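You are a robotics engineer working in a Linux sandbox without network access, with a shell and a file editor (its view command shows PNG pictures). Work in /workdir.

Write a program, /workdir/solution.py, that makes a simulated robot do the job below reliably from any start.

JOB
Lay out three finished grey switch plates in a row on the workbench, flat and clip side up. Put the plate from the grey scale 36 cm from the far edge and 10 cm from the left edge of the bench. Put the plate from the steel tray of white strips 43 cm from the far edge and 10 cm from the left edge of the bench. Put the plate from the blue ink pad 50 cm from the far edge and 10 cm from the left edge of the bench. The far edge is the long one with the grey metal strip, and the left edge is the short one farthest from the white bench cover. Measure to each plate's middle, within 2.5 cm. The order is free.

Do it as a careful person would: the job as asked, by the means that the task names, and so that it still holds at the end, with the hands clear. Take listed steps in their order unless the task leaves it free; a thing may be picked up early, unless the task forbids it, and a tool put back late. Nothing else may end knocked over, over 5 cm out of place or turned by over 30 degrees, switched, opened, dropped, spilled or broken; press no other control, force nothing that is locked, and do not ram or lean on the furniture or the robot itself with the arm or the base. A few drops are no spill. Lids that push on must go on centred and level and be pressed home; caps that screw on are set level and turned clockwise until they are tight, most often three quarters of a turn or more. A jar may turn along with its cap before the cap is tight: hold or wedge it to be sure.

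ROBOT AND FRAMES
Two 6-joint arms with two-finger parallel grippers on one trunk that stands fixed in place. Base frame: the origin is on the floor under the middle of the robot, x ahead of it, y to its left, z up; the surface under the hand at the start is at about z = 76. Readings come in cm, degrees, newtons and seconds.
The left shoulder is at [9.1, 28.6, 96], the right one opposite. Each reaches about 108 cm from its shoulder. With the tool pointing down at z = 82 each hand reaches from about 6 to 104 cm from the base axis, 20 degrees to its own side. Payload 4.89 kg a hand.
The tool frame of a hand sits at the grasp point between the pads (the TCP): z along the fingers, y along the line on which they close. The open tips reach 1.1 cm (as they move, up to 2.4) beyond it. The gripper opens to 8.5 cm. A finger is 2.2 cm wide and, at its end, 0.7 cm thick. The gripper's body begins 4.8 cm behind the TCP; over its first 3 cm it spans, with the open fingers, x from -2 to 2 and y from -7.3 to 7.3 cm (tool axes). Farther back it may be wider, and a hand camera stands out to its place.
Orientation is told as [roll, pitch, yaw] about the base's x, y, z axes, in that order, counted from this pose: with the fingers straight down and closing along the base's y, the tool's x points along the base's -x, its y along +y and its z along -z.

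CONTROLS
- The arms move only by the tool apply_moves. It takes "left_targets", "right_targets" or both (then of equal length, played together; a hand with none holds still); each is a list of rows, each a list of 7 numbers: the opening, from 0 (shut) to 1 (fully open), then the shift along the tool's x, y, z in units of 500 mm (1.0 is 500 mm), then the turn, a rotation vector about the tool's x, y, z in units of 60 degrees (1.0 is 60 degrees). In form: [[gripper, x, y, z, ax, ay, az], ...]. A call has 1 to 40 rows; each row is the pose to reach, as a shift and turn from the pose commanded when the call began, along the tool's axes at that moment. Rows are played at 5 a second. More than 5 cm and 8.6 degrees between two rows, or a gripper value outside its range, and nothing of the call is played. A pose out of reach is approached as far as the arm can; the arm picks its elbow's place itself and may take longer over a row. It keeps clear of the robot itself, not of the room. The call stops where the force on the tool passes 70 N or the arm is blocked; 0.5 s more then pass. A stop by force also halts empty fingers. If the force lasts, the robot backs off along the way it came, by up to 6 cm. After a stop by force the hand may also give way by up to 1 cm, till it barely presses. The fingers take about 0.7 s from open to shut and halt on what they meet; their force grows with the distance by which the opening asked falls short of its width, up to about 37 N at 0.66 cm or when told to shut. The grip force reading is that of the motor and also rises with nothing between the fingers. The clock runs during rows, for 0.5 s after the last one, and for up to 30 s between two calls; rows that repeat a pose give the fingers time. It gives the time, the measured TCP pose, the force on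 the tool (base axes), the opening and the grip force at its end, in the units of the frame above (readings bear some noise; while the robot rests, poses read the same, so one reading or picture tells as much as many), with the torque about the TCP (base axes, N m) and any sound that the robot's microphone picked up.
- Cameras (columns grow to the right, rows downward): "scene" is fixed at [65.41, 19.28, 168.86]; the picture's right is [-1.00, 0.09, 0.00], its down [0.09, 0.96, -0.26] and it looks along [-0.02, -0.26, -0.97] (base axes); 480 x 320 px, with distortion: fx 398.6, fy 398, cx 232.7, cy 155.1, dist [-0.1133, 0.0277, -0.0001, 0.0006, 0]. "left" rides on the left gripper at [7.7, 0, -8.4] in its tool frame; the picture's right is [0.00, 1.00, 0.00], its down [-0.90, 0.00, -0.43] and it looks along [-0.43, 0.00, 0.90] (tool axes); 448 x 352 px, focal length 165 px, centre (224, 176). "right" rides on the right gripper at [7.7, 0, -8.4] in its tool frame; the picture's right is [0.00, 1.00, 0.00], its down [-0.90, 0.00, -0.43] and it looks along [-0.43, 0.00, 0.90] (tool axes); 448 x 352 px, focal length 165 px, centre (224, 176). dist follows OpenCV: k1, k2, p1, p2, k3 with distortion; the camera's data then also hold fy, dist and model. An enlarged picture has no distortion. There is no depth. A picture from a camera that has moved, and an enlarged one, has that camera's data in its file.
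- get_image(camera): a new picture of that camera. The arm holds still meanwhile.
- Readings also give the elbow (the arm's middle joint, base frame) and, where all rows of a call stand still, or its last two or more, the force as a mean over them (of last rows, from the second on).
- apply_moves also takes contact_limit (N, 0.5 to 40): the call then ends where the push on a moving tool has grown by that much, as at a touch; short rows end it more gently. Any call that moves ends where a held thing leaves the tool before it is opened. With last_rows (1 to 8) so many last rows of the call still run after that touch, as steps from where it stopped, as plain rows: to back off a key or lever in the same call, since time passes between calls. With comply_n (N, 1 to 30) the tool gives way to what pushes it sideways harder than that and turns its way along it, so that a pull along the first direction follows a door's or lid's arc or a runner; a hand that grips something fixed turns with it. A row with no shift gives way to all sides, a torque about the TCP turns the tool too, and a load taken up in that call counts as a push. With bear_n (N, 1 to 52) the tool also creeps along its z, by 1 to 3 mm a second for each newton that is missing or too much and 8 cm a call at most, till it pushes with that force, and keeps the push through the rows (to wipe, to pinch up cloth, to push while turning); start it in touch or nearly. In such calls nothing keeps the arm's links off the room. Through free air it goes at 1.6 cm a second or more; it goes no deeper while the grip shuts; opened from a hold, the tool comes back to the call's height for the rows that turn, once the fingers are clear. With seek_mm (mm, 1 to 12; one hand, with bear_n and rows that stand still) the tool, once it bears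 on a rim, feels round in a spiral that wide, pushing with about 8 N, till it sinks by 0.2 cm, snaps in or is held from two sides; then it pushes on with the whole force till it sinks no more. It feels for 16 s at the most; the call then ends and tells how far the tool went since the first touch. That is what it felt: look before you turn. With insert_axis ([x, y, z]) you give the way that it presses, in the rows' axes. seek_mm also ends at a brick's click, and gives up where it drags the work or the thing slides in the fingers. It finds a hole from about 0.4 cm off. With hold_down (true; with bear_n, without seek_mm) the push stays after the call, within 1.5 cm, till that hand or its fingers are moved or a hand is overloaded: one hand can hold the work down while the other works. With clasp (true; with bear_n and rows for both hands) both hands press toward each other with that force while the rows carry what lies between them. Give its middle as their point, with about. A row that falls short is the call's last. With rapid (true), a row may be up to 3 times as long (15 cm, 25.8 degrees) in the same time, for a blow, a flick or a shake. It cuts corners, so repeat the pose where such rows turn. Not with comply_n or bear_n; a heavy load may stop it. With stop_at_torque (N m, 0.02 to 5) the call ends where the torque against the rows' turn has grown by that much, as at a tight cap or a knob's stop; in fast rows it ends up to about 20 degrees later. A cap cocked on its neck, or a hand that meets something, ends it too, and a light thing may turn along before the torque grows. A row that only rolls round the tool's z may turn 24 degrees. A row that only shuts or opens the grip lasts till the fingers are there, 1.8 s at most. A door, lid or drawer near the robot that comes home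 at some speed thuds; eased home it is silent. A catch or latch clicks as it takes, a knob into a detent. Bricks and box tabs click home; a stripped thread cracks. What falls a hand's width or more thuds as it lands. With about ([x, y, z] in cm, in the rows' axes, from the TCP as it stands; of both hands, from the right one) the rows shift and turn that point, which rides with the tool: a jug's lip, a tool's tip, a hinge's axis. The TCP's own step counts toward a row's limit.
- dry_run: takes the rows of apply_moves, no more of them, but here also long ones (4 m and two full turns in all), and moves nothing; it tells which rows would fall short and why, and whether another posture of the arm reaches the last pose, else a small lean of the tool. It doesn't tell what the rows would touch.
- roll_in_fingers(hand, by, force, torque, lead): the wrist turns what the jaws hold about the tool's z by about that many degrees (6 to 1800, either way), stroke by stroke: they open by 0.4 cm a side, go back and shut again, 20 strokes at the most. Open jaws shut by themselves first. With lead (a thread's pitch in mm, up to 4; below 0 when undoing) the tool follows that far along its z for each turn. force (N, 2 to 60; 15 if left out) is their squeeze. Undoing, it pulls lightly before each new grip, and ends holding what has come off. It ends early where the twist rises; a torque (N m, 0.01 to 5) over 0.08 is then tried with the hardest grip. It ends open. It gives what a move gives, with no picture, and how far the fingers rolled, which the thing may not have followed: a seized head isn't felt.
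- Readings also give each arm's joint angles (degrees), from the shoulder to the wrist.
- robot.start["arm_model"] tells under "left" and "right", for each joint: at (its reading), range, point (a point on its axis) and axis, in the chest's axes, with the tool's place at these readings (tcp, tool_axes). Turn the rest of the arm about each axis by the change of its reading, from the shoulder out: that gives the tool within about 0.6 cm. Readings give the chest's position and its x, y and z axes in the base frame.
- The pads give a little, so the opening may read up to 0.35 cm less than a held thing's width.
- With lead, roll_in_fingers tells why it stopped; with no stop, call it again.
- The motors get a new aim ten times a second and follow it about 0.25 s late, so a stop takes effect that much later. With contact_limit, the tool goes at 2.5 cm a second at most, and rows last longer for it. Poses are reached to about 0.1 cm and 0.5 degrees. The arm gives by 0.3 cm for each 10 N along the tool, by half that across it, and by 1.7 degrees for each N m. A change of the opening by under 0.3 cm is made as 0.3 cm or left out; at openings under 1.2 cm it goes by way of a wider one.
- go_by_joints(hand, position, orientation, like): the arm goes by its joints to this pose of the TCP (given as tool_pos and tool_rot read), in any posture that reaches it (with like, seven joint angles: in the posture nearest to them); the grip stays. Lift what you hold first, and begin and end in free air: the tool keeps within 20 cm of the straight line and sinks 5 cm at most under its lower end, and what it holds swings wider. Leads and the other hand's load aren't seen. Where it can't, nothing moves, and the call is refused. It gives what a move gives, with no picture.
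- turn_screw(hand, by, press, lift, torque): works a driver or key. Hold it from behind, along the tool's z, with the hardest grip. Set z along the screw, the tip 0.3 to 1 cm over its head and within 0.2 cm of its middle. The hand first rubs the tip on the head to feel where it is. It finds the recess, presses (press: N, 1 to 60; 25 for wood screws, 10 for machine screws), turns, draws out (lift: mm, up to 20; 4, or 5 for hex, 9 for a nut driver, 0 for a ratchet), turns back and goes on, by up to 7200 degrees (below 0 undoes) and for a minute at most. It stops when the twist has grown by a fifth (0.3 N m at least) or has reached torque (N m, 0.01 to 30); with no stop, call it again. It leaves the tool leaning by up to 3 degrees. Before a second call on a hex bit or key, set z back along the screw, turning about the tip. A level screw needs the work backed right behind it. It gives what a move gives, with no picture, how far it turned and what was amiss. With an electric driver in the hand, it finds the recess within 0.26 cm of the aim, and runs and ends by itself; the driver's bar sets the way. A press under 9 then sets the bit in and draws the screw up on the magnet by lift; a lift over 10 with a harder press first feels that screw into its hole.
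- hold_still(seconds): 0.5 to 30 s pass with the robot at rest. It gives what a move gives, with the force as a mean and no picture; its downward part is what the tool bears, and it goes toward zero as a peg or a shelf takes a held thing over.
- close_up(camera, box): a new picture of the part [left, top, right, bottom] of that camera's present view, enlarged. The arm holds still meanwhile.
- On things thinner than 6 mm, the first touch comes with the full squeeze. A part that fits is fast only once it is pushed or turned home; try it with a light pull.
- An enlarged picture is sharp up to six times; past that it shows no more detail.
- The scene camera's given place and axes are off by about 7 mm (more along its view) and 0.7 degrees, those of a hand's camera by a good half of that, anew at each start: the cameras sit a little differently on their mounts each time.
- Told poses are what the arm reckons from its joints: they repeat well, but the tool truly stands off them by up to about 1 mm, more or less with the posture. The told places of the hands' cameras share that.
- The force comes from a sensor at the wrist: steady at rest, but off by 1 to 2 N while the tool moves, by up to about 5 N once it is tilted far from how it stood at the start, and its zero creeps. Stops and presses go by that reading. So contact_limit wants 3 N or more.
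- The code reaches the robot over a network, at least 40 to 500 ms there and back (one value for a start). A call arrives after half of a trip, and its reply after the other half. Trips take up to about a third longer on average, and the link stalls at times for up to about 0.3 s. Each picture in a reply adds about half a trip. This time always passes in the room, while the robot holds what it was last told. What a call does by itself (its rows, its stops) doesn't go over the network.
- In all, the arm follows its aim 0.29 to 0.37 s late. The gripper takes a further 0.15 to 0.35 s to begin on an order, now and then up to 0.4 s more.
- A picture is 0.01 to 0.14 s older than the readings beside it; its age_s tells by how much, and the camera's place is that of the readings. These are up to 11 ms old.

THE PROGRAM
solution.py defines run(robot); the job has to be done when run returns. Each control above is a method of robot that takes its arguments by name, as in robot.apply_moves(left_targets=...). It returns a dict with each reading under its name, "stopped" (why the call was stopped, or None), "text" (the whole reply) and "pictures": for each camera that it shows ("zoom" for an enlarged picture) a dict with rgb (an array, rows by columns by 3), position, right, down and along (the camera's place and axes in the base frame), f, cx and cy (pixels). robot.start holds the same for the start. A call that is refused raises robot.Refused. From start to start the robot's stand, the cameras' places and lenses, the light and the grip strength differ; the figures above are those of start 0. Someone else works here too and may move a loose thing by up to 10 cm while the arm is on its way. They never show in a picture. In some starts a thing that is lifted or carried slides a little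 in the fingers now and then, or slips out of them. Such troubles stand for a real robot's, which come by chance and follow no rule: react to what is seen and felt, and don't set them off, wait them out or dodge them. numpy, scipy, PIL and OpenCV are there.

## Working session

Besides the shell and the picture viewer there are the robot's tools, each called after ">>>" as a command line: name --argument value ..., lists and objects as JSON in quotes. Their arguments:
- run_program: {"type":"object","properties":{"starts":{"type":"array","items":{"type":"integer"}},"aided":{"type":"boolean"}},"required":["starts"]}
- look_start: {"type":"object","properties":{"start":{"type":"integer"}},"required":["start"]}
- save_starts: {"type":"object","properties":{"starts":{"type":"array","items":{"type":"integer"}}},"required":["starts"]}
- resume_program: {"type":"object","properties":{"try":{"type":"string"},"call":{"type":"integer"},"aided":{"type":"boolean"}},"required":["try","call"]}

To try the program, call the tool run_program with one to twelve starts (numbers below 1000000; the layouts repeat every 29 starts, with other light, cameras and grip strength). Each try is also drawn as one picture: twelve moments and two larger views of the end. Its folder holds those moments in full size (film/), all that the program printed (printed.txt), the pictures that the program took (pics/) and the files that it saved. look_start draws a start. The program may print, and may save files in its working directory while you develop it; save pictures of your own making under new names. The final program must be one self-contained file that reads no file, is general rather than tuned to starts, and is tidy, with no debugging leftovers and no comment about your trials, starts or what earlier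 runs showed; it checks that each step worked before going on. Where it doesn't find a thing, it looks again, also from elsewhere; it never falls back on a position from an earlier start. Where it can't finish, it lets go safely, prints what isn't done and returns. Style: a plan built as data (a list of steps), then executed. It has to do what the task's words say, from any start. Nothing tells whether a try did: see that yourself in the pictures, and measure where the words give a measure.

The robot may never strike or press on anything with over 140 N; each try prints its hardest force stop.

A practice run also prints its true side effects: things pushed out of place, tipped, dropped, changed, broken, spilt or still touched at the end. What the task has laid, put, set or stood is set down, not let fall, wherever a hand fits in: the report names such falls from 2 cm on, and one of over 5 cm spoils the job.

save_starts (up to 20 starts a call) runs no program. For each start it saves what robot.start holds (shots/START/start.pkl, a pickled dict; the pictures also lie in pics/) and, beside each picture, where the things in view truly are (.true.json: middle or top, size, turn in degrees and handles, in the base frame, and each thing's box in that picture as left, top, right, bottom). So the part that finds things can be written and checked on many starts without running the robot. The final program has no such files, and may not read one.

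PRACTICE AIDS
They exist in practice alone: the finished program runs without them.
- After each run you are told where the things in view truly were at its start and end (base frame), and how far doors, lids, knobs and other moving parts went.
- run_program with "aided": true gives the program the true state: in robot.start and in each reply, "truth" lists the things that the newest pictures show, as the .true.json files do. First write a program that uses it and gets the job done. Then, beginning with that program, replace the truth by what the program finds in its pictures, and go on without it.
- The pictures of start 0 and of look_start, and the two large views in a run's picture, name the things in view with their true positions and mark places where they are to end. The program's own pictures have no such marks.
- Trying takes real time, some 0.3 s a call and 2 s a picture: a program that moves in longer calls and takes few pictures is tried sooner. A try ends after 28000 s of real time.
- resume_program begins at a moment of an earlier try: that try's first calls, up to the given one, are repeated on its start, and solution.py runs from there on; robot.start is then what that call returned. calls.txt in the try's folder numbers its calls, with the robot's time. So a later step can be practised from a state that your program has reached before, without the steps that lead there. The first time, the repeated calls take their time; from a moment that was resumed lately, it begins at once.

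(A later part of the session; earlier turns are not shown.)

```bash
cd /workdir && ls -la . dev runs | head -100 && cat dev/vision.py
```

```text
.:
total 36
drwxr-xr-x  7 agent agent 4096 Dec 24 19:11 .
drwxr-xr-x 22 root  root  4096 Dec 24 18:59 ..
drwxr-xr-x  2 agent agent 4096 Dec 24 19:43 dev
drwxr-xr-x  2 agent agent 4096 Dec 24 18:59 pics
drwxr-xr-x 20 agent agent 4096 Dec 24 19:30 runs
drwxr-xr-x 42 agent agent 4096 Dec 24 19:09 shots
-rw-r--r--  1 agent agent 4298 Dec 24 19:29 solution.py
drwxr-xr-x  3 agent agent 4096 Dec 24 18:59 start0

dev:
total 2280
drwxr-xr-x 2 agent agent    4096 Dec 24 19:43 .
drwxr-xr-x 7 agent agent    4096 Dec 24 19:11 ..
-rw-r--r-- 1 agent agent 1100719 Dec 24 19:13 a.png
-rw-r--r-- 1 agent agent  323090 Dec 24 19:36 b.png
-rw-r--r-- 1 agent agent    5956 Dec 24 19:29 collect2.py
-rw-r--r-- 1 agent agent    1784 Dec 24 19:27 common.py
-rw-r--r-- 1 agent agent     947 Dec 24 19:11 head.py
-rw-r--r-- 1 agent agent  853154 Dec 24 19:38 rows.pkl
-rw-r--r-- 1 agent agent    2406 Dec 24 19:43 t_all.py
-rw-r--r-- 1 agent agent    1886 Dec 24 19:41 t_cal.py
-rw-r--r-- 1 agent agent    1818 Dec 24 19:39 t_fit.py
-rw-r--r-- 1 agent agent    1341 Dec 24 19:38 t_scene.py
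-rw-r--r-- 1 agent agent   10464 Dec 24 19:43 vision.py

runs:
total 80
drwxr-xr-x 20 agent agent 4096 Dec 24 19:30 .
drwxr-xr-x  7 agent agent 4096 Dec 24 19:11 ..
drwxr-xr-x  4 agent agent 4096 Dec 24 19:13 003_start0
drwxr-xr-x  4 agent agent 4096 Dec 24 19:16 004_start0
drwxr-xr-x  4 agent agent 4096 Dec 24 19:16 004_start1
drwxr-xr-x  4 agent agent 4096 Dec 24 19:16 004_start2
drwxr-xr-x  4 agent agent 4096 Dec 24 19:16 004_start3
drwxr-xr-x  4 agent agent 4096 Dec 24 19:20 005_start2
drwxr-xr-x  4 agent agent 4096 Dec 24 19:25 006_start11
drwxr-xr-x  4 agent agent 4096 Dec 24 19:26 006_start13
drwxr-xr-x  4 agent agent 4096 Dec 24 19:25 006_start14
drwxr-xr-x  4 agent agent 4096 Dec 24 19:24 006_start15
drwxr-xr-x  4 agent agent 4096 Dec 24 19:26 006_start17
drwxr-xr-x  4 agent agent 4096 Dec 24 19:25 006_start4
drwxr-xr-x  4 agent agent 4096 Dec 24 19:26 006_start5
drwxr-xr-x  4 agent agent 4096 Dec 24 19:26 006_start6
drwxr-xr-x  4 agent agent 4096 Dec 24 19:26 006_start7
drwxr-xr-x  4 agent agent 4096 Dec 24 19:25 006_start8
drwxr-xr-x  4 agent agent 4096 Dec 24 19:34 007_start16
drwxr-xr-x  4 agent agent 4096 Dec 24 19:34 007_start9
from dataclasses import dataclass, replace

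import cv2
import numpy as np
from scipy import ndimage
from scipy.spatial.transform import Rotation

BENCH_Z = 76.0
LENGTH, WIDTH, THICKNESS = 3.7, 1.7, 0.5
# A plate's clip side as nested rectangles: from, to (along it), half width, brightness.
CLIP_SIDE = [
    (-0.16, 1.76, 0.71, 0.85),
    (-0.11, 1.37, 0.49, 0.33),
    (-0.06, 0.32, 0.44, 0.78),
    (0.95, 1.33, 0.44, 0.72),
    (0.54, 0.73, 0.10, 1.00),
]
UP = np.array([0.0, 0.0, 1.0])


@dataclass
class Plate:
    """Middle of a plate's upper face, heading of its long side, and which side is up."""
    top: np.ndarray
    heading: float = 90.0
    side: str = "clip"

    @property
    def height(self):
        return WIDTH if self.side == "edge" else THICKNESS


def direction(degrees):
    return np.array([np.cos(np.radians(degrees)), np.sin(np.radians(degrees)), 0.0])


def fold(degrees):
    """The same line's angle between -90 and 90 degrees."""
    return (degrees + 90.0) % 180.0 - 90.0


def apart(a, b):
    return float(np.hypot(a[0] - b[0], a[1] - b[1]))


def project(pic, points):
    rel = np.asarray(points, float) - pic["position"]
    depth = np.maximum(rel @ pic["along"], 1e-3)
    x, y = rel @ pic["right"] / depth, rel @ pic["down"] / depth
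    if pic.get("dist") is not None:
        k1, k2, p1, p2, k3 = pic["dist"]
        r = np.minimum(x * x + y * y, 1.5)
        gain = 1 + k1 * r + k2 * r ** 2 + k3 * r ** 3
        x, y = (x * gain + 2 * p1 * x * y + p2 * (r + 2 * x * x),
                y * gain + 2 * p2 * x * y + p1 * (r + 2 * y * y))
    return pic["cx"] + pic["f"] * x, pic["cy"] + pic.get("fy", pic["f"]) * y


def pixels_per_cm(pic, point):
    return pic["f"] / max((point - pic["position"]) @ pic["along"], 1.0)


def along_ray(pic, point, z):
    """Where the camera's ray through a point meets the height z."""
    ray = point - pic["position"]
    return pic["position"] + ray * (z - pic["position"][2]) / ray[2]


def level_grid(centre, heading, half_along, half_across, step):
    along, across = (step * np.arange(-round(half / step), round(half / step) + 1)
                     for half in (half_along, half_across))
    return (centre + along[:, None, None] * direction(heading)
            + across[None, :, None] * direction(heading + 90))


def sample(pic, grid, blur=0.0):
    """Colours at a grid of points, blurred by so many cm, and which of them are in view."""
    rgb = pic["rgb"].astype(np.float32)
    if blur:
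        rgb = cv2.GaussianBlur(rgb, (0, 0), blur * min(pixels_per_cm(pic, grid.mean((0, 1))), 60))
    u, v = (np.clip(c, -9, 9999).astype(np.float32) for c in project(pic, grid))
    in_view = (u >= 0) & (u <= rgb.shape[1] - 1) & (v >= 0) & (v <= rgb.shape[0] - 1)
    if pic.get("on_hand"):
        x, y = (u - pic["cx"]) / pic["f"], (v - pic["cy"]) / pic["f"]
        in_view &= (y < 0.08) | ((abs(x) < 0.18) & (y < 0.5))      # not behind the gripper
    return cv2.remap(rgb, u, v, cv2.INTER_LINEAR, borderMode=cv2.BORDER_REPLICATE), in_view


def tints(rgb):
    """Green and yellow tint of each pixel; shade hardly changes them."""
    r, g, b = np.moveaxis(np.log(rgb + 25.0), -1, 0)
    return g - 0.6 * r - 0.4 * b - 0.3 * np.maximum(b - r - 0.3, 0), g - b


def find_blobs(pic, centre, radius, step=0.2):
    """Plate-sized patches that are greener than all four sides round them, strongest first."""
    grid = level_grid(centre, 0, radius + 2, radius + 2, step)
    rgb, in_view = sample(pic, grid, step / 2)
    green = tints(rgb)[0]
    window = level_grid(np.zeros(3), 0, 3.4, 3.4, step)
    headings = np.arange(0.0, 180.0, 15.0)
    scores = []
    for heading in headings:
        u, v = window @ direction(heading), window @ direction(heading + 90)
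        areas = [(abs(u) < 1.7) & (abs(v) < 0.7)]
        for sign in (-1, 1):
            areas.append((abs(u - 2.7 * sign) < 0.5) & (abs(v) < 1.0))
            areas.append((abs(v - 1.7 * sign) < 0.5) & (abs(u) < 1.7))
        means = [cv2.filter2D(green, -1, (area / area.sum()).astype(np.float32)) for area in areas]
        scores.append(means[0] - np.max(means[1:], 0))
    best, heading = np.max(scores, 0), headings[np.argmax(scores, 0)]
    peaks = (in_view & (best > 0.012) & (best == ndimage.maximum_filter(best, round(2.5 / step)))
             & (np.linalg.norm(grid - centre, axis=-1) < radius))
    return [Plate(grid[peaks][k], heading[peaks][k]) for k in np.argsort(-best[peaks])]


def support_of(pic, plate):
    """What a plate lies on, told from its surroundings: blue, even grey or striped white."""
    grid = level_grid(plate.top, plate.heading, 5, 5, 0.2)
    rgb, _ = sample(pic, grid, 0.1)
    u, v = (abs((grid - plate.top) @ direction(plate.heading + turn)) for turn in (0, 90))
    beside = ((u > 2.4) | (v > 1.4)) & (u < 3.6) & (v < 2.4)
    ring = abs(np.hypot(u, v) - 3.8) < 1.2
    logs = np.log(rgb + 25.0)
    red, green, blue = np.median(logs[beside], 0)
    if blue - red > 0.35 and blue - green > 0.2:
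        return "ink pad"
    grey = logs.mean(2)
    texture = abs(grey - cv2.GaussianBlur(grey, (0, 0), 4))[ring]
    if abs(blue - red) < 0.36 and np.median(rgb[ring]) > 70:
        if np.percentile(texture, 90) < 0.04:
            return "scale"
        if np.median(texture) > 0.1:
            return "tray"
    return None


def match_clip_side(pic, guess, turns, reach):
    """Best match of the clip side's pattern near a guess: its correlation and the plate."""
    step, blur = 0.05, 0.12
    half = np.array([LENGTH, WIDTH]) / 2 - 0.15
    u, v, _ = np.moveaxis(level_grid(np.zeros(3), 0, *half, step), -1, 0)
    drawn = np.ones(u.shape, np.float32)
    for start, end, half_width, brightness in CLIP_SIDE:
        cover = (np.clip(np.minimum(u - start, end - u) / step + 0.5, 0, 1)
                 * np.clip((half_width - abs(v)) / step + 0.5, 0, 1))
        drawn += cover * (brightness - drawn)
    softness = np.hypot(blur, 1 / pixels_per_cm(pic, guess.top)) / step
    pattern = np.diff(ndimage.gaussian_filter(drawn, softness), axis=0)
    best = (-1.0, guess)
    for heading in guess.heading + np.add.outer([0, 180], turns).ravel():
        grey = sample(pic, level_grid(guess.top, heading, *(half + reach), step), blur)[0].mean(2)
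        match = cv2.matchTemplate(np.diff(grey, axis=0), pattern, cv2.TM_CCOEFF_NORMED)
        if match.max() > best[0]:
            shift = np.unravel_index(match.argmax(), match.shape) - np.array(match.shape) // 2
            top = guess.top + step * (shift[0] * direction(heading) + shift[1] * direction(heading + 90))
            best = (float(match.max()), Plate(top, heading))
    return best


def range_by_length(pic, plate):
    """The plate, with its distance from the camera corrected by how long it looks."""
    step, overshoot = 0.02, []
    for heading in (plate.heading, plate.heading + 180):
        end = plate.top + LENGTH / 2 * direction(heading)
        foot = along_ray(pic, end - plate.height * UP, end[2])
        end += max((foot - end) @ direction(heading), 0) * direction(heading)
        across = 0.1 if plate.side == "edge" else 0.45
        profile = sample(pic, level_grid(end, heading, 0.44, across, step), step)[0].mean(1)
        chroma = profile - profile.mean(1, keepdims=True)
        contrast = chroma @ (chroma[:8].mean(0) - chroma[-8:].mean(0))
        weight = np.maximum(-ndimage.gaussian_filter1d(contrast, 2, order=1), 1e-6) ** 3
        overshoot.append(step * np.average(np.arange(len(weight)) - len(weight) // 2, weights=weight))
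    middle = plate.top + (overshoot[0] - overshoot[1]) / 2 * direction(plate.heading)
    ray = (middle - pic["position"]) * LENGTH / (LENGTH + sum(overshoot))
    return replace(plate, top=pic["position"] + ray)


def match_outline(pic, guess):
    """A plate that shows no clip, told by the size of its outline: on its back or on edge."""
    step = 0.05
    grid = level_grid(guess.top, 0, 3.6, 3.6, step)
    green = tints(sample(pic, grid, 0.06)[0])[0]
    offset = np.linalg.norm(grid - guess.top, axis=-1)
    level = (np.percentile(green[offset < 1.6], 85) + np.median(green[offset > 2.6])) / 2
    labels, count = ndimage.label(ndimage.binary_opening(green > level, iterations=2))
    votes = np.bincount(labels[offset < 1.0], minlength=count + 1)[1:]
    if not votes.any():
        return None
    points = grid[labels == votes.argmax() + 1][:, :2]
    (x, y), sides, heading = cv2.minAreaRect(points.astype(np.float32))
    width, length = sorted(np.add(sides, step))
    if not (3.2 < length < 5.0 and 0.4 < width < 2.4 and len(points) * step ** 2 > 0.8 * length * width):
        return None
    plate = Plate(np.array([x, y, guess.top[2]]), heading + 90 * (sides[1] > sides[0]),
                  "back" if width > 0.41 * length else "edge")
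    for _ in range(2):
        middle = along_ray(pic, plate.top, plate.top[2] - plate.height / 2)
        ranged = range_by_length(pic, replace(plate, top=middle + plate.height / 2 * UP))
        plate = replace(plate, top=along_ray(pic, ranged.top - plate.height / 2 * UP, ranged.top[2]))
    return ranged


def measure_plate(pic, guess):
    """The plate at a guess in an enlarged picture, or None if that is no plate."""
    _, plate = match_clip_side(pic, guess, np.arange(-18, 19, 6), 0.7)
    score, plate = match_clip_side(pic, range_by_length(pic, plate), np.arange(-4, 5, 2), 0.2)
    global DBG; DBG=score
    if score > 0.6:
        return range_by_length(pic, plate)
    return match_outline(pic, guess)


def find_edge(pic, inner, outward, half_length):
    """The bench's edge beyond a point on the bench, as the straight line where the wood's tint
    ends: a point on it and its outward heading, or None."""
    step, depth = 0.2, 22.0
    kernel = np.r_[np.ones(4), 0, -np.ones(4)] / 4
    best, edge = 0.12, None
    for heading in outward + np.arange(-15, 15.1, 0.5):
        grid = level_grid(inner + depth * direction(heading), heading, depth, half_length, step)[:, ::2]
        rgb, in_view = sample(pic, grid, step / 2)
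        green, yellow = tints(rgb)
        drop = np.clip(ndimage.correlate1d(4 * green + yellow, kernel, axis=0), -0.3, 0.5)
        usable = ndimage.minimum_filter1d(in_view, len(kernel), axis=0)
        score = (drop * usable).sum(1) / np.maximum(usable.sum(1), 0.6 * usable.shape[1])
        if score.max() > best:
            best, edge = score.max(), (grid[score.argmax()].mean(0), heading)
    global DBG; DBG=best
    return edge
```

```bash
cd /workdir && cat dev/head.py && echo ------- && cat dev/common.py && echo ------- && cat dev/t_all.py && echo ------ && cat solution.py
```

```text
import numpy as np, cv2, pickle
from scipy.spatial.transform import Rotation as Rot
R0=np.diag([-1.,1,-1])
def frame(rpy): return Rot.from_euler('xyz',rpy,degrees=True).as_matrix()@R0
class A:
    def __init__(s,robot,hand):
        s.r=robot; s.h=hand; s.last=robot.start; s.g=1.0
    def pose(s): return np.array(s.last[s.h+'_tool_pos']), frame(s.last[s.h+'_tool_rot'])
    def go(s,p,rpy=(0,0,0),g=None,step=4.0,hold=1,**kw):
        if g is not None: s.g=g
        p0,R=s.pose()
        d=R.T@(np.array(p,float)-p0); w=Rot.from_matrix(R.T@frame(rpy)).as_rotvec(degrees=True)
        n=int(max(1,np.ceil(np.linalg.norm(d)/step),np.ceil(np.linalg.norm(w)/8)))
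        rows=[[s.g,*(d*k/n/50),*(w*k/n/60)] for k in list(range(1,n+1))+[n]*hold]
        s.last=s.r.apply_moves(**{s.h+'_targets':[[float(x) for x in r] for r in rows]},**kw)
        return s.last
LOG={}
def keep(name,rep):
    LOG[name]=rep
    pickle.dump(LOG,open('log.pkl','wb'))
-------
import pickle, json, numpy as np, cv2
def load(s):
    return pickle.load(open(f'/workdir/shots/{s}/start.pkl','rb'))
def truth(s):
    out={}
    for c in ('scene','right','left'):
        for t in json.load(open(f'/workdir/shots/{s}/pics/000_{c}.true.json'))['things']:
            k=(t['name'],tuple(t.get('centre',t.get('top'))))
            out.setdefault(k,t)
    return list(out.values())
def save(name,rgb):
    cv2.imwrite(name,cv2.cvtColor(np.ascontiguousarray(rgb),cv2.COLOR_RGB2BGR))
def grid(ims,n):
    h=max(i.shape[0] for i in ims); w=max(i.shape[1] for i in ims)
    rows=(len(ims)+n-1)//n
    G=np.zeros((rows*h,n*w,3),np.uint8)
    for k,i in enumerate(ims):
        G[k//n*h:k//n*h+i.shape[0],k%n*w:k%n*w+i.shape[1]]=i
    return G
def project(p,P):
    d=np.asarray(P,float)-p['position']
    z=d@p['along']; x=d@p['right']/z; y=d@p['down']/z
    if p.get('dist') is not None:
        k1,k2,p1,p2,k3=p['dist']; r=x*x+y*y; g=1+k1*r+k2*r*r+k3*r**3
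        x,y=x*g+2*p1*x*y+p2*(r+2*x*x), y*g+p1*(r+2*y*y)+2*p2*x*y
    return p['cx']+p['f']*x, p['cy']+p.get('fy',p['f'])*y
def ortho(p,x0,x1,y0,y1,z,res):
    X,Y=np.meshgrid(np.arange(x0,x1,res),np.arange(y0,y1,res),indexing='ij')
    u,v=project(p,np.dstack([X,Y,np.full_like(X,z)]))
    return cv2.remap(p['rgb'],u.astype('f4'),v.astype('f4'),cv2.INTER_CUBIC)
def offs(s):
    t=[t for t in truth(s) if t['name']=='ink pad'][0]['centre']
    return t[0]-66,t[1]+3
import glob
def logs(pat='006_start*'):
    for d in sorted(glob.glob('/workdir/runs/'+pat)):
        yield d.split('/')[-1], pickle.load(open(d+'/log.pkl','rb'))
def things(rep): return rep['truth'] if isinstance(rep['truth'],list) else rep['truth']['things']
def tplates(rep): return [t for t in things(rep) if t['name']=='assembled switch plate']
-------
from common import *
from head import frame
import vision as V, time
np.set_printoptions(precision=2,suppress=True,linewidth=190)
rng=np.random.default_rng(0)
for n,L in logs('007*16'):
    D=dict(L[::-1])
    for k in [a+b for a in ('flat','state0','state1','state3') for b in ('','y0','y1','high')]:
        p=D[k+'z']['pictures']['zoom']; t=min(tplates(D[k]),key=lambda t:abs(t['centre'][0]-62)); c=np.array([*t['centre'][:2],76.5])
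        b=V.find_blobs(D[k]['pictures']['left'],c,12)[0]; f=V.measure_plate(p,b)
        print(k,round(V.DBG,2),f and f.side,end='; ')
for n,L in logs('006*'):
    D=dict(L[::-1]); q=[]; E=[]
    for k in ('scale','tray','ink'):
      for kk in ('over','high'):
        p=D[k+kk+'z']['pictures']['zoom']
        t=min(tplates(D[k+'over']),key=lambda t:np.linalg.norm(t['centre']-D[k+'overz']['pictures']['zoom']['position']-16*p['along'])); c=np.array([*t['centre'][:2],t['foot_top_z'][1]])
        B=V.find_blobs(dict(D[k+kk]['pictures']['left'],on_hand=1),c+[0,0,rng.uniform(-1.5,1)],12); i=min(range(len(B)),key=lambda i:V.apart(B[i].top,c)); b=B[i]; (i or len(B)>3) and print('   rank',k,kk,i,len(B),[x.top-c for x in B[:i]]); f=V.measure_plate(p,b); q.append(V.DBG); E.append([*(f.top-c),V.fold(f.heading-90)])
    E=np.array(E); d=E[::2,:3].mean(0)
    p=D['scenez']['pictures']['zoom']; c=np.array(max(tplates(D['start']),key=lambda t:t['centre'][0])['centre']); sq=[]
    for b in V.find_blobs(D['scene']['pictures']['scene'],c,12)[:3]: f=V.measure_plate(p,b); sq.append((round(V.DBG,2),f and f.side))
    ox,oy=c[0]-91.2,c[1]-10; ed=[]
    for k,o,inner,out in (('side',(0,0,0),[66+ox,10+oy,76],90),('far',(0,-20,0),[91+ox,2+oy,76],0)):
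        p=dict(D[k]['pictures']['left'],on_hand=1); p['position']=p['position']-frame(o)@frame((0,0,0)).T@d
        e=V.find_edge(p,np.array(inner),out,20); ed.append([e[0][out//90]-(oy if out else ox),e[1],V.DBG])
    print(n[4:],np.array(q),E[::2,2]-d[2],abs(E[:,3]).max(),sq,np.ravel(ed))
bad=0
for s in range(40):
    p=load(s)['pictures']['scene']; ox,oy=offs(s)
    T={'scale':(91.2+ox,10+oy),'ink pad':(69.6+ox,-3+oy),'tray':(41+ox,5+oy)}; got={}
    for b in V.find_blobs(p,np.array([68,0,78.]),45): got.setdefault(V.support_of(p,b),[]).append(b)
    for k in T:
        r=[i for i,b in enumerate(got.get(k,[])) if V.apart(b.top,T[k])<3.2]
        if not r or r[0]>0: print(s,k,r,[b.top for b in got.get(k,[])[:2]])
------
import numpy as np, cv2, pickle
from scipy.spatial.transform import Rotation as Rot
R0=np.diag([-1.,1,-1])
def frame(rpy): return Rot.from_euler('xyz',rpy,degrees=True).as_matrix()@R0
class A:
    def __init__(s,robot,hand):
        s.r=robot; s.h=hand; s.last=robot.start; s.g=1.0
    def pose(s): return np.array(s.last[s.h+'_tool_pos']), frame(s.last[s.h+'_tool_rot'])
    def go(s,p,rpy=(0,0,0),g=None,step=4.0,hold=1,**kw):
        if g is not None: s.g=g
        p0,R=s.pose()
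        d=R.T@(np.array(p,float)-p0); w=Rot.from_matrix(R.T@frame(rpy)).as_rotvec(degrees=True)
        n=int(max(1,np.ceil(np.linalg.norm(d)/step),np.ceil(np.linalg.norm(w)/8)))
        rows=[[s.g,*(d*k/n/50),*(w*k/n/60)] for k in list(range(1,n+1))+[n]*hold]
        s.last=s.r.apply_moves(**{s.h+'_targets':[[float(x) for x in r] for r in rows]},**kw)
        return s.last
LOG={}
def keep(name,rep):
    LOG[name]=rep
    pickle.dump(LOG,open('log.pkl','wb'))
def tip(o): return np.interp(o,[0,1.7,2.5,3.63,4.25,5.12,5.92,6.85,8.53],[2.42,2.46,2.44,2.33,2.26,2.11,1.96,1.72,1.10])
def things(rep): return rep['truth'] if isinstance(rep['truth'],list) else rep['truth']['things']
def plates(rep): return [t for t in things(rep) if t['name']=='assembled switch plate']
LOG=[]; TXT=[]
def keep(name,rep): LOG.append((name,rep))
def note(*a): TXT.append(' '.join(map(str,a)))
def proj(c,p):
    d=np.array(p)-c['position']; return c['cx']+c['f']*d@c['right']/(d@c['along']), c['cy']+c['f']*d@c['down']/(d@c['along'])
def zoom(robot,p,name,w=56,cam='left',full=True):
    im=robot.get_image(camera=cam); keep(name,im)
    c=im['pictures'][cam]; u,v=proj(c,p); H,W=c['rgb'].shape[:2]; h=w*H/W
    u=np.clip(u,w,W-w); v=np.clip(v,h,H-h)
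    z=robot.close_up(camera=cam,box=[int(u-w),int(v-h),int(u+w),int(v+h)]); keep(name+'z',z)
    note('  see',name,[(t['centre'],t['yaw'],t['tilt']) for t in plates(im)])
    return im
def brief(n,r): note(n,r['time_s'],r['left_tool_pos'],r['left_tool_rot'],r['left_opening'],r['left_gripper_force'],r['left_ft_force'],(r['stopped'] or '')[:70],{k:v for k,v in r.items() if not k.startswith(('left_','right_','chest','left j','text','stopped','time','pict','truth'))})
def run(robot):
    try: main(robot)
    finally:
        pickle.dump(LOG,open('log.pkl','wb')); open('notes.txt','w').write('\n'.join(TXT))

def main(robot):
    L=A(robot,'left'); R=A(robot,'right')
    P=sorted(plates(robot.start),key=lambda t:-t['centre'][0])
    R.go([45,-50,105])
    ox,oy=P[0]['centre'][0]-91.2,P[0]['centre'][1]-10
    p=np.array([69.6+ox,-3+oy,77.6])
    for k,o in enumerate(((0,0,-45),(0,0,45),(0,25,0),(0,-20,0))):
        L.go(p-7*frame(o)[:,2],o,g=0.65); zoom(robot,p,f'cal{k}')
    L.go(p+[0,0,4]); L.go([p[0],p[1],79.8]); L.go([p[0],p[1],79.8],g=0.3,hold=0); L.go([p[0],p[1],81.5])
    g=np.array([67+ox,13+oy,76])
    L.go([g[0],g[1],81.5]); L.go([g[0],g[1],79.2]); L.go([g[0],g[1],78],step=0.25,contact_limit=3); L.go(L.pose()[0],g=0.65,hold=0); L.go([g[0],g[1],83])
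    def see(name):
        L.go([g[0],g[1],83]); im=zoom(robot,g,name)
        t=min(plates(im),key=lambda t:np.linalg.norm(t['centre']-g)); print(name,t['centre'],t['yaw'],t['tilt'],t['size'],t['foot_top_z'])
        for k,o in enumerate(((0,0,50),(0,0,-80))):
            L.go([g[0],g[1],83],o); zoom(robot,g,name+f'y{k}')
        L.go([g[0]-3,g[1],90]); zoom(robot,g,name+'high',75)
        L.go([g[0],g[1],83])
        return t
    def corner(o,op,side): 
        F=frame(o); return F@np.array([1.1*side,0,tip(op)])
    def turn(t,a0,a1,s,h):
        c=np.array([t['centre'][0]-s,t['centre'][1],76.0]); o=(0,a0,0)
        tcp=c+[0,0,h]-corner(o,3.7,1)
        L.go(tcp+[0,0,3],o,g=0.6); brief('dn',L.go(tcp,o,step=0.3,contact_limit=3)); brief('cl',L.go(tcp,o,g=0.3,hold=0))
        L.go(tcp+[0,0,2.5],o); zoom(robot,g,'turnheld')
        o=(0,a1,0); tcp=g-corner(o,3.7,-1)
        brief('tn',L.go(tcp+[0,0,2.2],o)); brief('st',L.go(tcp-[0,0,0.4],o,step=0.25,contact_limit=3)); zoom(robot,g,'turnset')
        keep('turnscene',robot.get_image(camera='scene'))
        q=L.pose()[0]; L.go(q,o,g=0.6,hold=2); L.go(q+[0,0,4],o)
    t=see('flat')
    for k in range(4):
        if t['foot_top_z'][1]-t['foot_top_z'][0]<1: turn(t,-40,50,0.5,0.05)
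        else: turn(t,-25,35,0.0,0.4)
        t=see(f'state{k}')
```

View /workdir/start0/pics/000_scene.png

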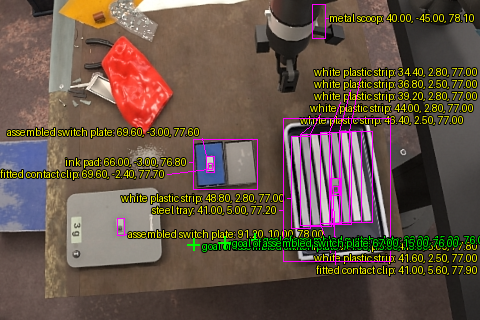

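```bash
cd /workdir && cat dev/t_cal.py && echo ------- && sed -n 20,200p dev/collect2.py && cat runs/007_start16/notes.txt | head -60; ls runs/007_start16 runs/007_start16/pics | head -30
```

```text
from common import *
from head import frame
import vision as V, time
np.set_printoptions(precision=2,suppress=True,linewidth=190)
for n,L in logs('007*'):
    D=dict(L[::-1]); A=[];B=[]
    for k,o in enumerate(((0,0,-45),(0,0,45),(0,25,0),(0,-20,0))):
        p=D[f'cal{k}z']['pictures']['zoom']; t=min(tplates(D[f'cal{k}']),key=lambda t:abs(t['centre'][0]-67)); c=np.array([*t['centre'][:2],t['foot_top_z'][1]])
        b=V.find_blobs(p,c,4)[0][0]; f,q=V.fit_clip_side(p,b); f.top=V.along_ray(p,f.top,c[2]); top=V.range_by_length(p,f); f.top=top; top=V.range_by_length(p,f)
        print(n,o,frame(o).T@(c-top),q); A.append(np.hstack([np.eye(3),-frame(o)])); B.append(top)
    x,res,*_=np.linalg.lstsq(np.vstack(A),np.hstack(B)); print(x[:3]-c,x[3:],res**.5)
    if n.endswith('16'):
      for k in [a+b for a in ('flat','state0','state1','state3') for b in ('','y0','y1','high')]:
        p=D[k+'z']['pictures']['zoom']; t=min(tplates(D[k]),key=lambda t:abs(t['centre'][0]-62)); c=np.array([*t['centre'][:2],76.5])
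        Bs,S=V.find_blobs(p,c,4); b=Bs[0]; f,q=V.fit_clip_side(p,b); o=V.outline(p,b); S2=V.find_blobs(D[k]['pictures']['left'],c,12)[1]
        print(k,t['tilt'],round(S[0],3),np.array(S2[:2])*10,'q',round(q,2),o[0]-c,np.array(o[1:]))
for n,L in logs('006*'):
    D=dict(L[::-1]); r=[]
    for k in ('scale','tray','ink'):
      for kk in ('over','high'):
        p=D[k+kk+'z']['pictures']['zoom']
        t=min(tplates(D[k+'over']),key=lambda t:np.linalg.norm(t['centre']-D[k+'overz']['pictures']['zoom']['position']-16*p['along'])); c=np.array([*t['centre'][:2],t['foot_top_z'][1]])
        b=V.find_blobs(p,c,4)[0][0]; r+=V.outline(p,b)[2:]
    p=D['scenez']['pictures']['zoom']; c=np.array(max(tplates(D['start']),key=lambda t:t['centre'][0])['centre']); Bs=V.find_blobs(p,c,12)[0]
    print(n[4:],np.array(r),np.array([V.fit_clip_side(p,b)[1] for b in Bs[:4]]))
-------
    pickle.dump(LOG,open('log.pkl','wb'))
def tip(o): return np.interp(o,[0,1.7,2.5,3.63,4.25,5.12,5.92,6.85,8.53],[2.42,2.46,2.44,2.33,2.26,2.11,1.96,1.72,1.10])
def things(rep): return rep['truth'] if isinstance(rep['truth'],list) else rep['truth']['things']
def plates(rep): return [t for t in things(rep) if t['name']=='assembled switch plate']
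LOG=[]; TXT=[]
def keep(name,rep): LOG.append((name,rep))
def note(*a): TXT.append(' '.join(map(str,a)))
def proj(c,p):
    d=np.array(p)-c['position']; return c['cx']+c['f']*d@c['right']/(d@c['along']), c['cy']+c['f']*d@c['down']/(d@c['along'])
def zoom(robot,p,name,w=56,cam='left',full=True):
    im=robot.get_image(camera=cam); keep(name,im)
    c=im['pictures'][cam]; u,v=proj(c,p); H,W=c['rgb'].shape[:2]; h=w*H/W
    u=np.clip(u,w,W-w); v=np.clip(v,h,H-h)
    z=robot.close_up(camera=cam,box=[int(u-w),int(v-h),int(u+w),int(v+h)]); keep(name+'z',z)
    note('  see',name,[(t['centre'],t['yaw'],t['tilt']) for t in plates(im)])
    return im
def brief(n,r): note(n,r['time_s'],r['left_tool_pos'],r['left_tool_rot'],r['left_opening'],r['left_gripper_force'],r['left_ft_force'],(r['stopped'] or '')[:70],{k:v for k,v in r.items() if not k.startswith(('left_','right_','chest','left j','text','stopped','time','pict','truth'))})
def run(robot):
    try: main(robot)
    finally:
        pickle.dump(LOG,open('log.pkl','wb')); open('notes.txt','w').write('\n'.join(TXT))
def main(robot):
    L=A(robot,'left'); R=A(robot,'right')
    keep('start',robot.start)
    P=sorted(plates(robot.start),key=lambda t:-t['centre'][0])
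    P=[P[0]]+[t for k,t in enumerate(P) if k and t['centre']!=P[k-1]['centre']]
    r=R.go([45,-50,105])
    ox,oy=P[0]['centre'][0]-91.2,P[0]['centre'][1]-10
    zoom(robot,P[0]['centre'],'scene',60,'scene')
    brief('survey',L.go([90+ox,14+oy,98],(0,-20,0))); keep('far',robot.get_image(camera='left'))
    brief('survey',L.go([68+ox,18+oy,100],(0,0,0))); keep('side',robot.get_image(camera='left'))
    known={'scale':np.array(P[0]['centre']),'tray':np.array(P[2]['centre']),'ink':np.array(P[1]['centre'])}
    def find(im,name):
        c=[t for t in plates(im) if all(np.linalg.norm(np.array(t['centre'])-v)>1.2 for k,v in known.items() if k!=name)]
        return min(c,key=lambda t:np.linalg.norm(np.array(t['centre'])-known[name])) if c else None
    for name,t,gx in (('scale',P[0],74),('tray',P[2],67),('ink',P[1],60)):
      p=np.array(t['centre']); goal=np.array([gx+ox,15+oy,76.25])
      for attempt in range(3):
        for k in range(4):
            yaw=(t['yaw'])%180-90
            rr=np.hypot(p[0]-6,p[1]-42); lean=-max(0,(rr-90.5)*2.7)
            if k==0: 
                brief('high',L.go([p[0]-3,p[1],p[2]+13],(0,lean,0),g=0.65,hold=1)); im=zoom(robot,p,name+'high',75)
            else:
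                brief('over',L.go([p[0],p[1],p[2]+6],(0,lean,yaw),g=0.65,hold=1)); im=zoom(robot,p,name+'over')
            t=find(im,name) or t
            q=np.array(t['centre'])
            ok=np.linalg.norm(q-p)<0.3
            if not ok: print('MOVED',name,k,L.last['time_s'],p,t['centre'],t['yaw'],t['tilt'])
            p=q; known[name]=p
            if ok and k: break
        a=np.radians(-lean); o=(0,lean,yaw)
        p0=p+[-2.1*np.sin(a),0,0]
        z=t['foot_top_z'][0]
        brief('down',L.go([p0[0],p0[1],z+3],o,hold=0))
        brief('feel',L.go([p0[0],p0[1],z+1.6],o,hold=0,step=0.25,contact_limit=3))
        zz=L.pose()[0][2]+0.36
        brief('back',L.go([p0[0],p0[1],zz],o,hold=0))
        im=zoom(robot,p,name+'pre'); u=find(im,name)
        if np.linalg.norm(np.array(u['centre'])-p)>0.3: print('MOVED late',name,p,u['centre'],u['yaw'],u['tilt'])
        brief('close',L.go([p0[0],p0[1],zz],o,g=0.3,hold=0))
        H=zz+1.8
        brief('lift',L.go([p0[0],p0[1],H],o,step=1.5))
        im=zoom(robot,L.pose()[0]-[0,0,2.2],name+'held')
        if L.last['left_opening']>3.2:
            brief('carry',L.go([goal[0],goal[1],H],(0,lean,0),step=3))
            im=zoom(robot,L.pose()[0]-[0,0,2.2],name+'carried')
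        if L.last['left_opening']>3.2:
            brief('lower',L.go([goal[0]-2.1*np.sin(a),goal[1],79.3],(0,lean,0)))
        if L.last['left_opening']>3.2:
            brief('lower',L.go([goal[0]-2.1*np.sin(a),goal[1],78.0],(0,lean,0),step=0.2,contact_limit=3))
        if L.last['left_opening']<3.2:
            w=L.pose()[0]; known[name]=w-[0,0,2.2]
            L.go([w[0],w[1],90],g=.65); sc=zoom(robot,[w[0],w[1],76],name+'lost',75)
            t=find(sc,name)
            print('LOST',name,L.last['time_s'],w,t and (t['centre'],t['yaw'],t['tilt']))
            if not t: break
            p=np.array(t['centre']); known[name]=p
            continue
        brief('open',L.go(L.pose()[0],(0,lean,0),g=0.65,hold=0))
        brief('up',L.go([goal[0],goal[1],84]))
        im=zoom(robot,goal,name+'put'); known[name]=goal; known[name]=np.array(find(im,name)['centre'])
        break
    L.go([69+ox,15+oy,92]); zoom(robot,[67+ox,15+oy,76],'row',112)
    L.go([60,40,100])
    zoom(robot,[67+ox,15+oy,76],'end',60,'scene')
  see cal0 [([86.2, 5.0, 78.0], 90.0, 0), ([64.6, -8.0, 77.6], 90.0, 0), ([36.0, 0.0, 77.8], 90.0, 0)]
  see cal1 [([86.2, 5.0, 78.0], 90.0, 0), ([64.6, -8.0, 77.6], 90.0, 0), ([36.0, 0.0, 77.8], 90.0, 0)]
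  see cal2 [([86.2, 5.0, 78.0], 90.0, 0), ([64.6, -8.0, 77.6], 90.0, 0), ([36.0, 0.0, 77.8], 90.0, 0)]
  see cal3 [([86.2, 5.0, 78.0], 90.0, 0), ([64.6, -8.0, 77.6], 90.0, 0), ([36.0, 0.0, 77.8], 90.0, 0)]
  see flat [([86.2, 5.0, 78.0], 90.0, 0), ([62.1, 8.1, 76.2], 90.0, 0), ([36.0, 0.0, 77.8], 90.0, 0)]
  see flaty0 [([86.2, 5.0, 78.0], 90.0, 0), ([62.1, 8.1, 76.2], 90.0, 0), ([36.0, 0.0, 77.8], 90.0, 0)]
  see flaty1 [([86.2, 5.0, 78.0], 90.0, 0), ([62.1, 8.1, 76.2], 90.0, 0), ([36.0, 0.0, 77.8], 90.0, 0)]
  see flathigh [([86.2, 5.0, 78.0], 90.0, 0), ([62.1, 8.1, 76.2], 90.0, 0), ([36.0, 0.0, 77.8], 90.0, 0)]
dn 48.9 [60.95, 8.07, 78.49] [0.2, -39.9, -0.1] 5.08 0.1 [0.8, 0.8, 1.1]  {}
cl 50.6 [60.95, 8.09, 78.61] [0.1, -39.9, -0.1] 3.67 31.7 [0.8, 1.0, 1.2]  {}
  see turnheld [([86.2, 5.0, 78.0], 90.0, 0), ([62.0, 8.1, 78.7], 90.0, 0), ([36.0, 0.0, 77.8], 90.0, 0)]
tn 55.6 [63.12, 7.93, 80.58] [0.3, 49.8, 0.3] 3.67 31.5 [-0.5, -0.8, -0.8]  {}
st 58.5 [63.14, 8.02, 78.31] [0.2, 49.8, 0.2] 3.67 31.7 [-1.1, 0.0, 1.0] stopped in row 12 (left hand): the force on the tool changed by as muc {}
  see turnset [([86.2, 5.0, 78.0], 90.0, 0), ([60.8, 8.0, 77.2], 90.0, 90), ([36.0, 0.0, 77.8], 90.0, 0)]
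  see state0 [([86.2, 5.0, 78.0], 90.0, 0), ([61.3, 8.2, 76.2], 90.0, 180), ([36.0, 0.0, 77.8], 90.0, 0)]
  see state0y0 [([86.2, 5.0, 78.0], 90.0, 0), ([61.3, 8.2, 76.2], 90.0, 180), ([36.0, 0.0, 77.8], 90.0, 0)]
  see state0y1 [([86.2, 5.0, 78.0], 90.0, 0), ([61.3, 8.2, 76.2], 90.0, 180), ([36.0, 0.0, 77.8], 90.0, 0)]
  see state0high [([86.2, 5.0, 78.0], 90.0, 0), ([61.3, 8.2, 76.2], 90.0, 180), ([36.0, 0.0, 77.8], 90.0, 0)]
dn 82.5 [60.09, 8.21, 78.52] [0.2, -39.9, 0.0] 5.08 0.0 [0.2, 0.5, 1.4]  {}
cl 84.1 [60.2, 8.27, 78.57] [0.2, -39.9, 0.0] 3.67 31.9 [0.8, 0.4, 2.0]  {}
  see turnheld [([86.2, 5.0, 78.0], 90.0, 0), ([61.3, 8.2, 78.7], 90.0, 179), ([36.0, 0.0, 77.8], 90.0, 0)]
tn 89.1 [63.05, 7.96, 80.58] [-0.1, 50.1, -0.4] 3.67 31.4 [-0.7, -0.2, -0.6]  {}
st 92.1 [63.06, 7.96, 78.31] [-0.1, 50.1, 0.1] 3.67 31.9 [-1.0, -0.6, 0.9] stopped in row 12 (left hand): the force on the tool changed by as muc {}
  see turnset [([86.2, 5.0, 78.0], 90.0, 0), ([60.8, 8.0, 77.2], 90.0, 90), ([36.0, 0.0, 77.8], 90.0, 0)]
  see state1 [([86.2, 5.0, 78.0], 90.0, 0), ([60.8, 7.9, 76.8], 90.0, 90), ([36.0, 0.0, 77.8], 90.0, 0)]
  see state1y0 [([86.2, 5.0, 78.0], 90.0, 0), ([60.8, 7.9, 76.8], 90.0, 90), ([36.0, 0.0, 77.8], 90.0, 0)]
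  see state1y1 [([86.2, 5.0, 78.0], 90.0, 0), ([60.8, 7.9, 76.8], 90.0, 90), ([36.0, 0.0, 77.8], 90.0, 0)]
  see state1high [([86.2, 5.0, 78.0], 90.0, 0), ([60.8, 7.9, 76.8], 90.0, 90), ([36.0, 0.0, 77.8], 90.0, 0)]
dn 115.5 [60.8, 7.9, 78.97] [0.0, -25.3, 0.1] 5.08 0.1 [0.6, 0.1, 0.6]  {}
cl 117.2 [60.86, 7.9, 78.97] [-0.1, -24.8, 0.2] 3.67 31.8 [0.6, 0.3, 0.5]  {}
  see turnheld [([86.2, 5.0, 78.0], 90.0, 0), ([60.7, 7.9, 79.3], 90.0, 90), ([36.0, 0.0, 77.8], 90.0, 0)]
tn 121.4 [62.48, 8.01, 80.74] [0.1, 34.8, 0.1] 3.67 31.6 [-0.6, -0.6, 0.2]  {}
st 124.4 [62.47, 8.0, 78.51] [0.0, 34.8, 0.0] 3.67 31.2 [-1.2, 0.1, 1.0] stopped in row 12 (left hand): the force on the tool changed by as muc {}
  see turnset [([86.2, 5.0, 78.0], 90.0, 0), ([60.6, 8.0, 77.5], 90.0, 30), ([36.0, 0.0, 77.8], 90.0, 0)]
  see state2 [([86.2, 5.0, 78.0], 90.0, 0), ([61.1, 8.1, 76.2], 91.0, 0), ([36.0, 0.0, 77.8], 90.0, 0)]
  see state2y0 [([86.2, 5.0, 78.0], 90.0, 0), ([61.1, 8.1, 76.2], 91.0, 0), ([36.0, 0.0, 77.8], 90.0, 0)]
  see state2y1 [([86.2, 5.0, 78.0], 90.0, 0), ([61.1, 8.1, 76.2], 91.0, 0), ([36.0, 0.0, 77.8], 90.0, 0)]
  see state2high [([86.2, 5.0, 78.0], 90.0, 0), ([61.1, 8.1, 76.2], 91.0, 0), ([36.0, 0.0, 77.8], 90.0, 0)]
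dn 147.9 [59.92, 8.09, 78.49] [-0.1, -40.2, 0.3] 5.08 0.0 [0.7, 0.8, 1.0]  {}
cl 149.6 [59.92, 8.1, 78.49] [-0.1, -40.2, -0.2] 3.67 31.8 [0.5, 0.9, 1.2]  {}
  see turnheld [([86.2, 5.0, 78.0], 90.0, 0), ([61.1, 8.1, 78.9], 91.0, 1), ([36.0, 0.0, 77.8], 90.0, 0)]
tn 154.6 [63.09, 8.0, 80.54] [0.2, 50.0, 0.1] 3.67 31.8 [-0.6, -0.7, -0.8]  {}
st 157.6 [63.13, 8.01, 78.32] [0.2, 50.0, 0.0] 3.67 31.6 [-0.8, -0.3, -0.1] stopped in row 12 (left hand): the force on the tool changed by as muc {}
  see turnset [([86.2, 5.0, 78.0], 90.0, 0), ([60.9, 8.0, 77.1], 90.0, 90), ([36.0, 0.0, 77.8], 90.0, 0)]
  see state3 [([86.2, 5.0, 78.0], 90.0, 0), ([60.9, 8.0, 76.8], 90.0, 90), ([36.0, 0.0, 77.8], 90.0, 0)]
  see state3y0 [([86.2, 5.0, 78.0], 90.0, 0), ([60.9, 8.0, 76.8], 90.0, 90), ([36.0, 0.0, 77.8], 90.0, 0)]
  see state3y1 [([86.2, 5.0, 78.0], 90.0, 0), ([60.9, 8.0, 76.8], 90.0, 90), ([36.0, 0.0, 77.8], 90.0, 0)]
  see state3high [([86.2, 5.0, 78.0], 90.0, 0), ([60.9, 8.0, 76.8], 90.0, 90), ([36.0, 0.0, 77.8], 90.0, 0)]runs/007_start16:
calls.txt
film
film.png
log.pkl
notes.txt
pics
printed.txt
solution.py

runs/007_start16/pics:
000_left.json
000_left.png
000_right.json
000_right.png
000_scene.json
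000_scene.png
004_left.json
004_left.png
005_zoom.json
005_zoom.png
007_left.json
007_left.png
008_zoom.json
008_zoom.png
011_left.json
011_left.png
012_zoom.json
012_zoom.png
014_left.json
```

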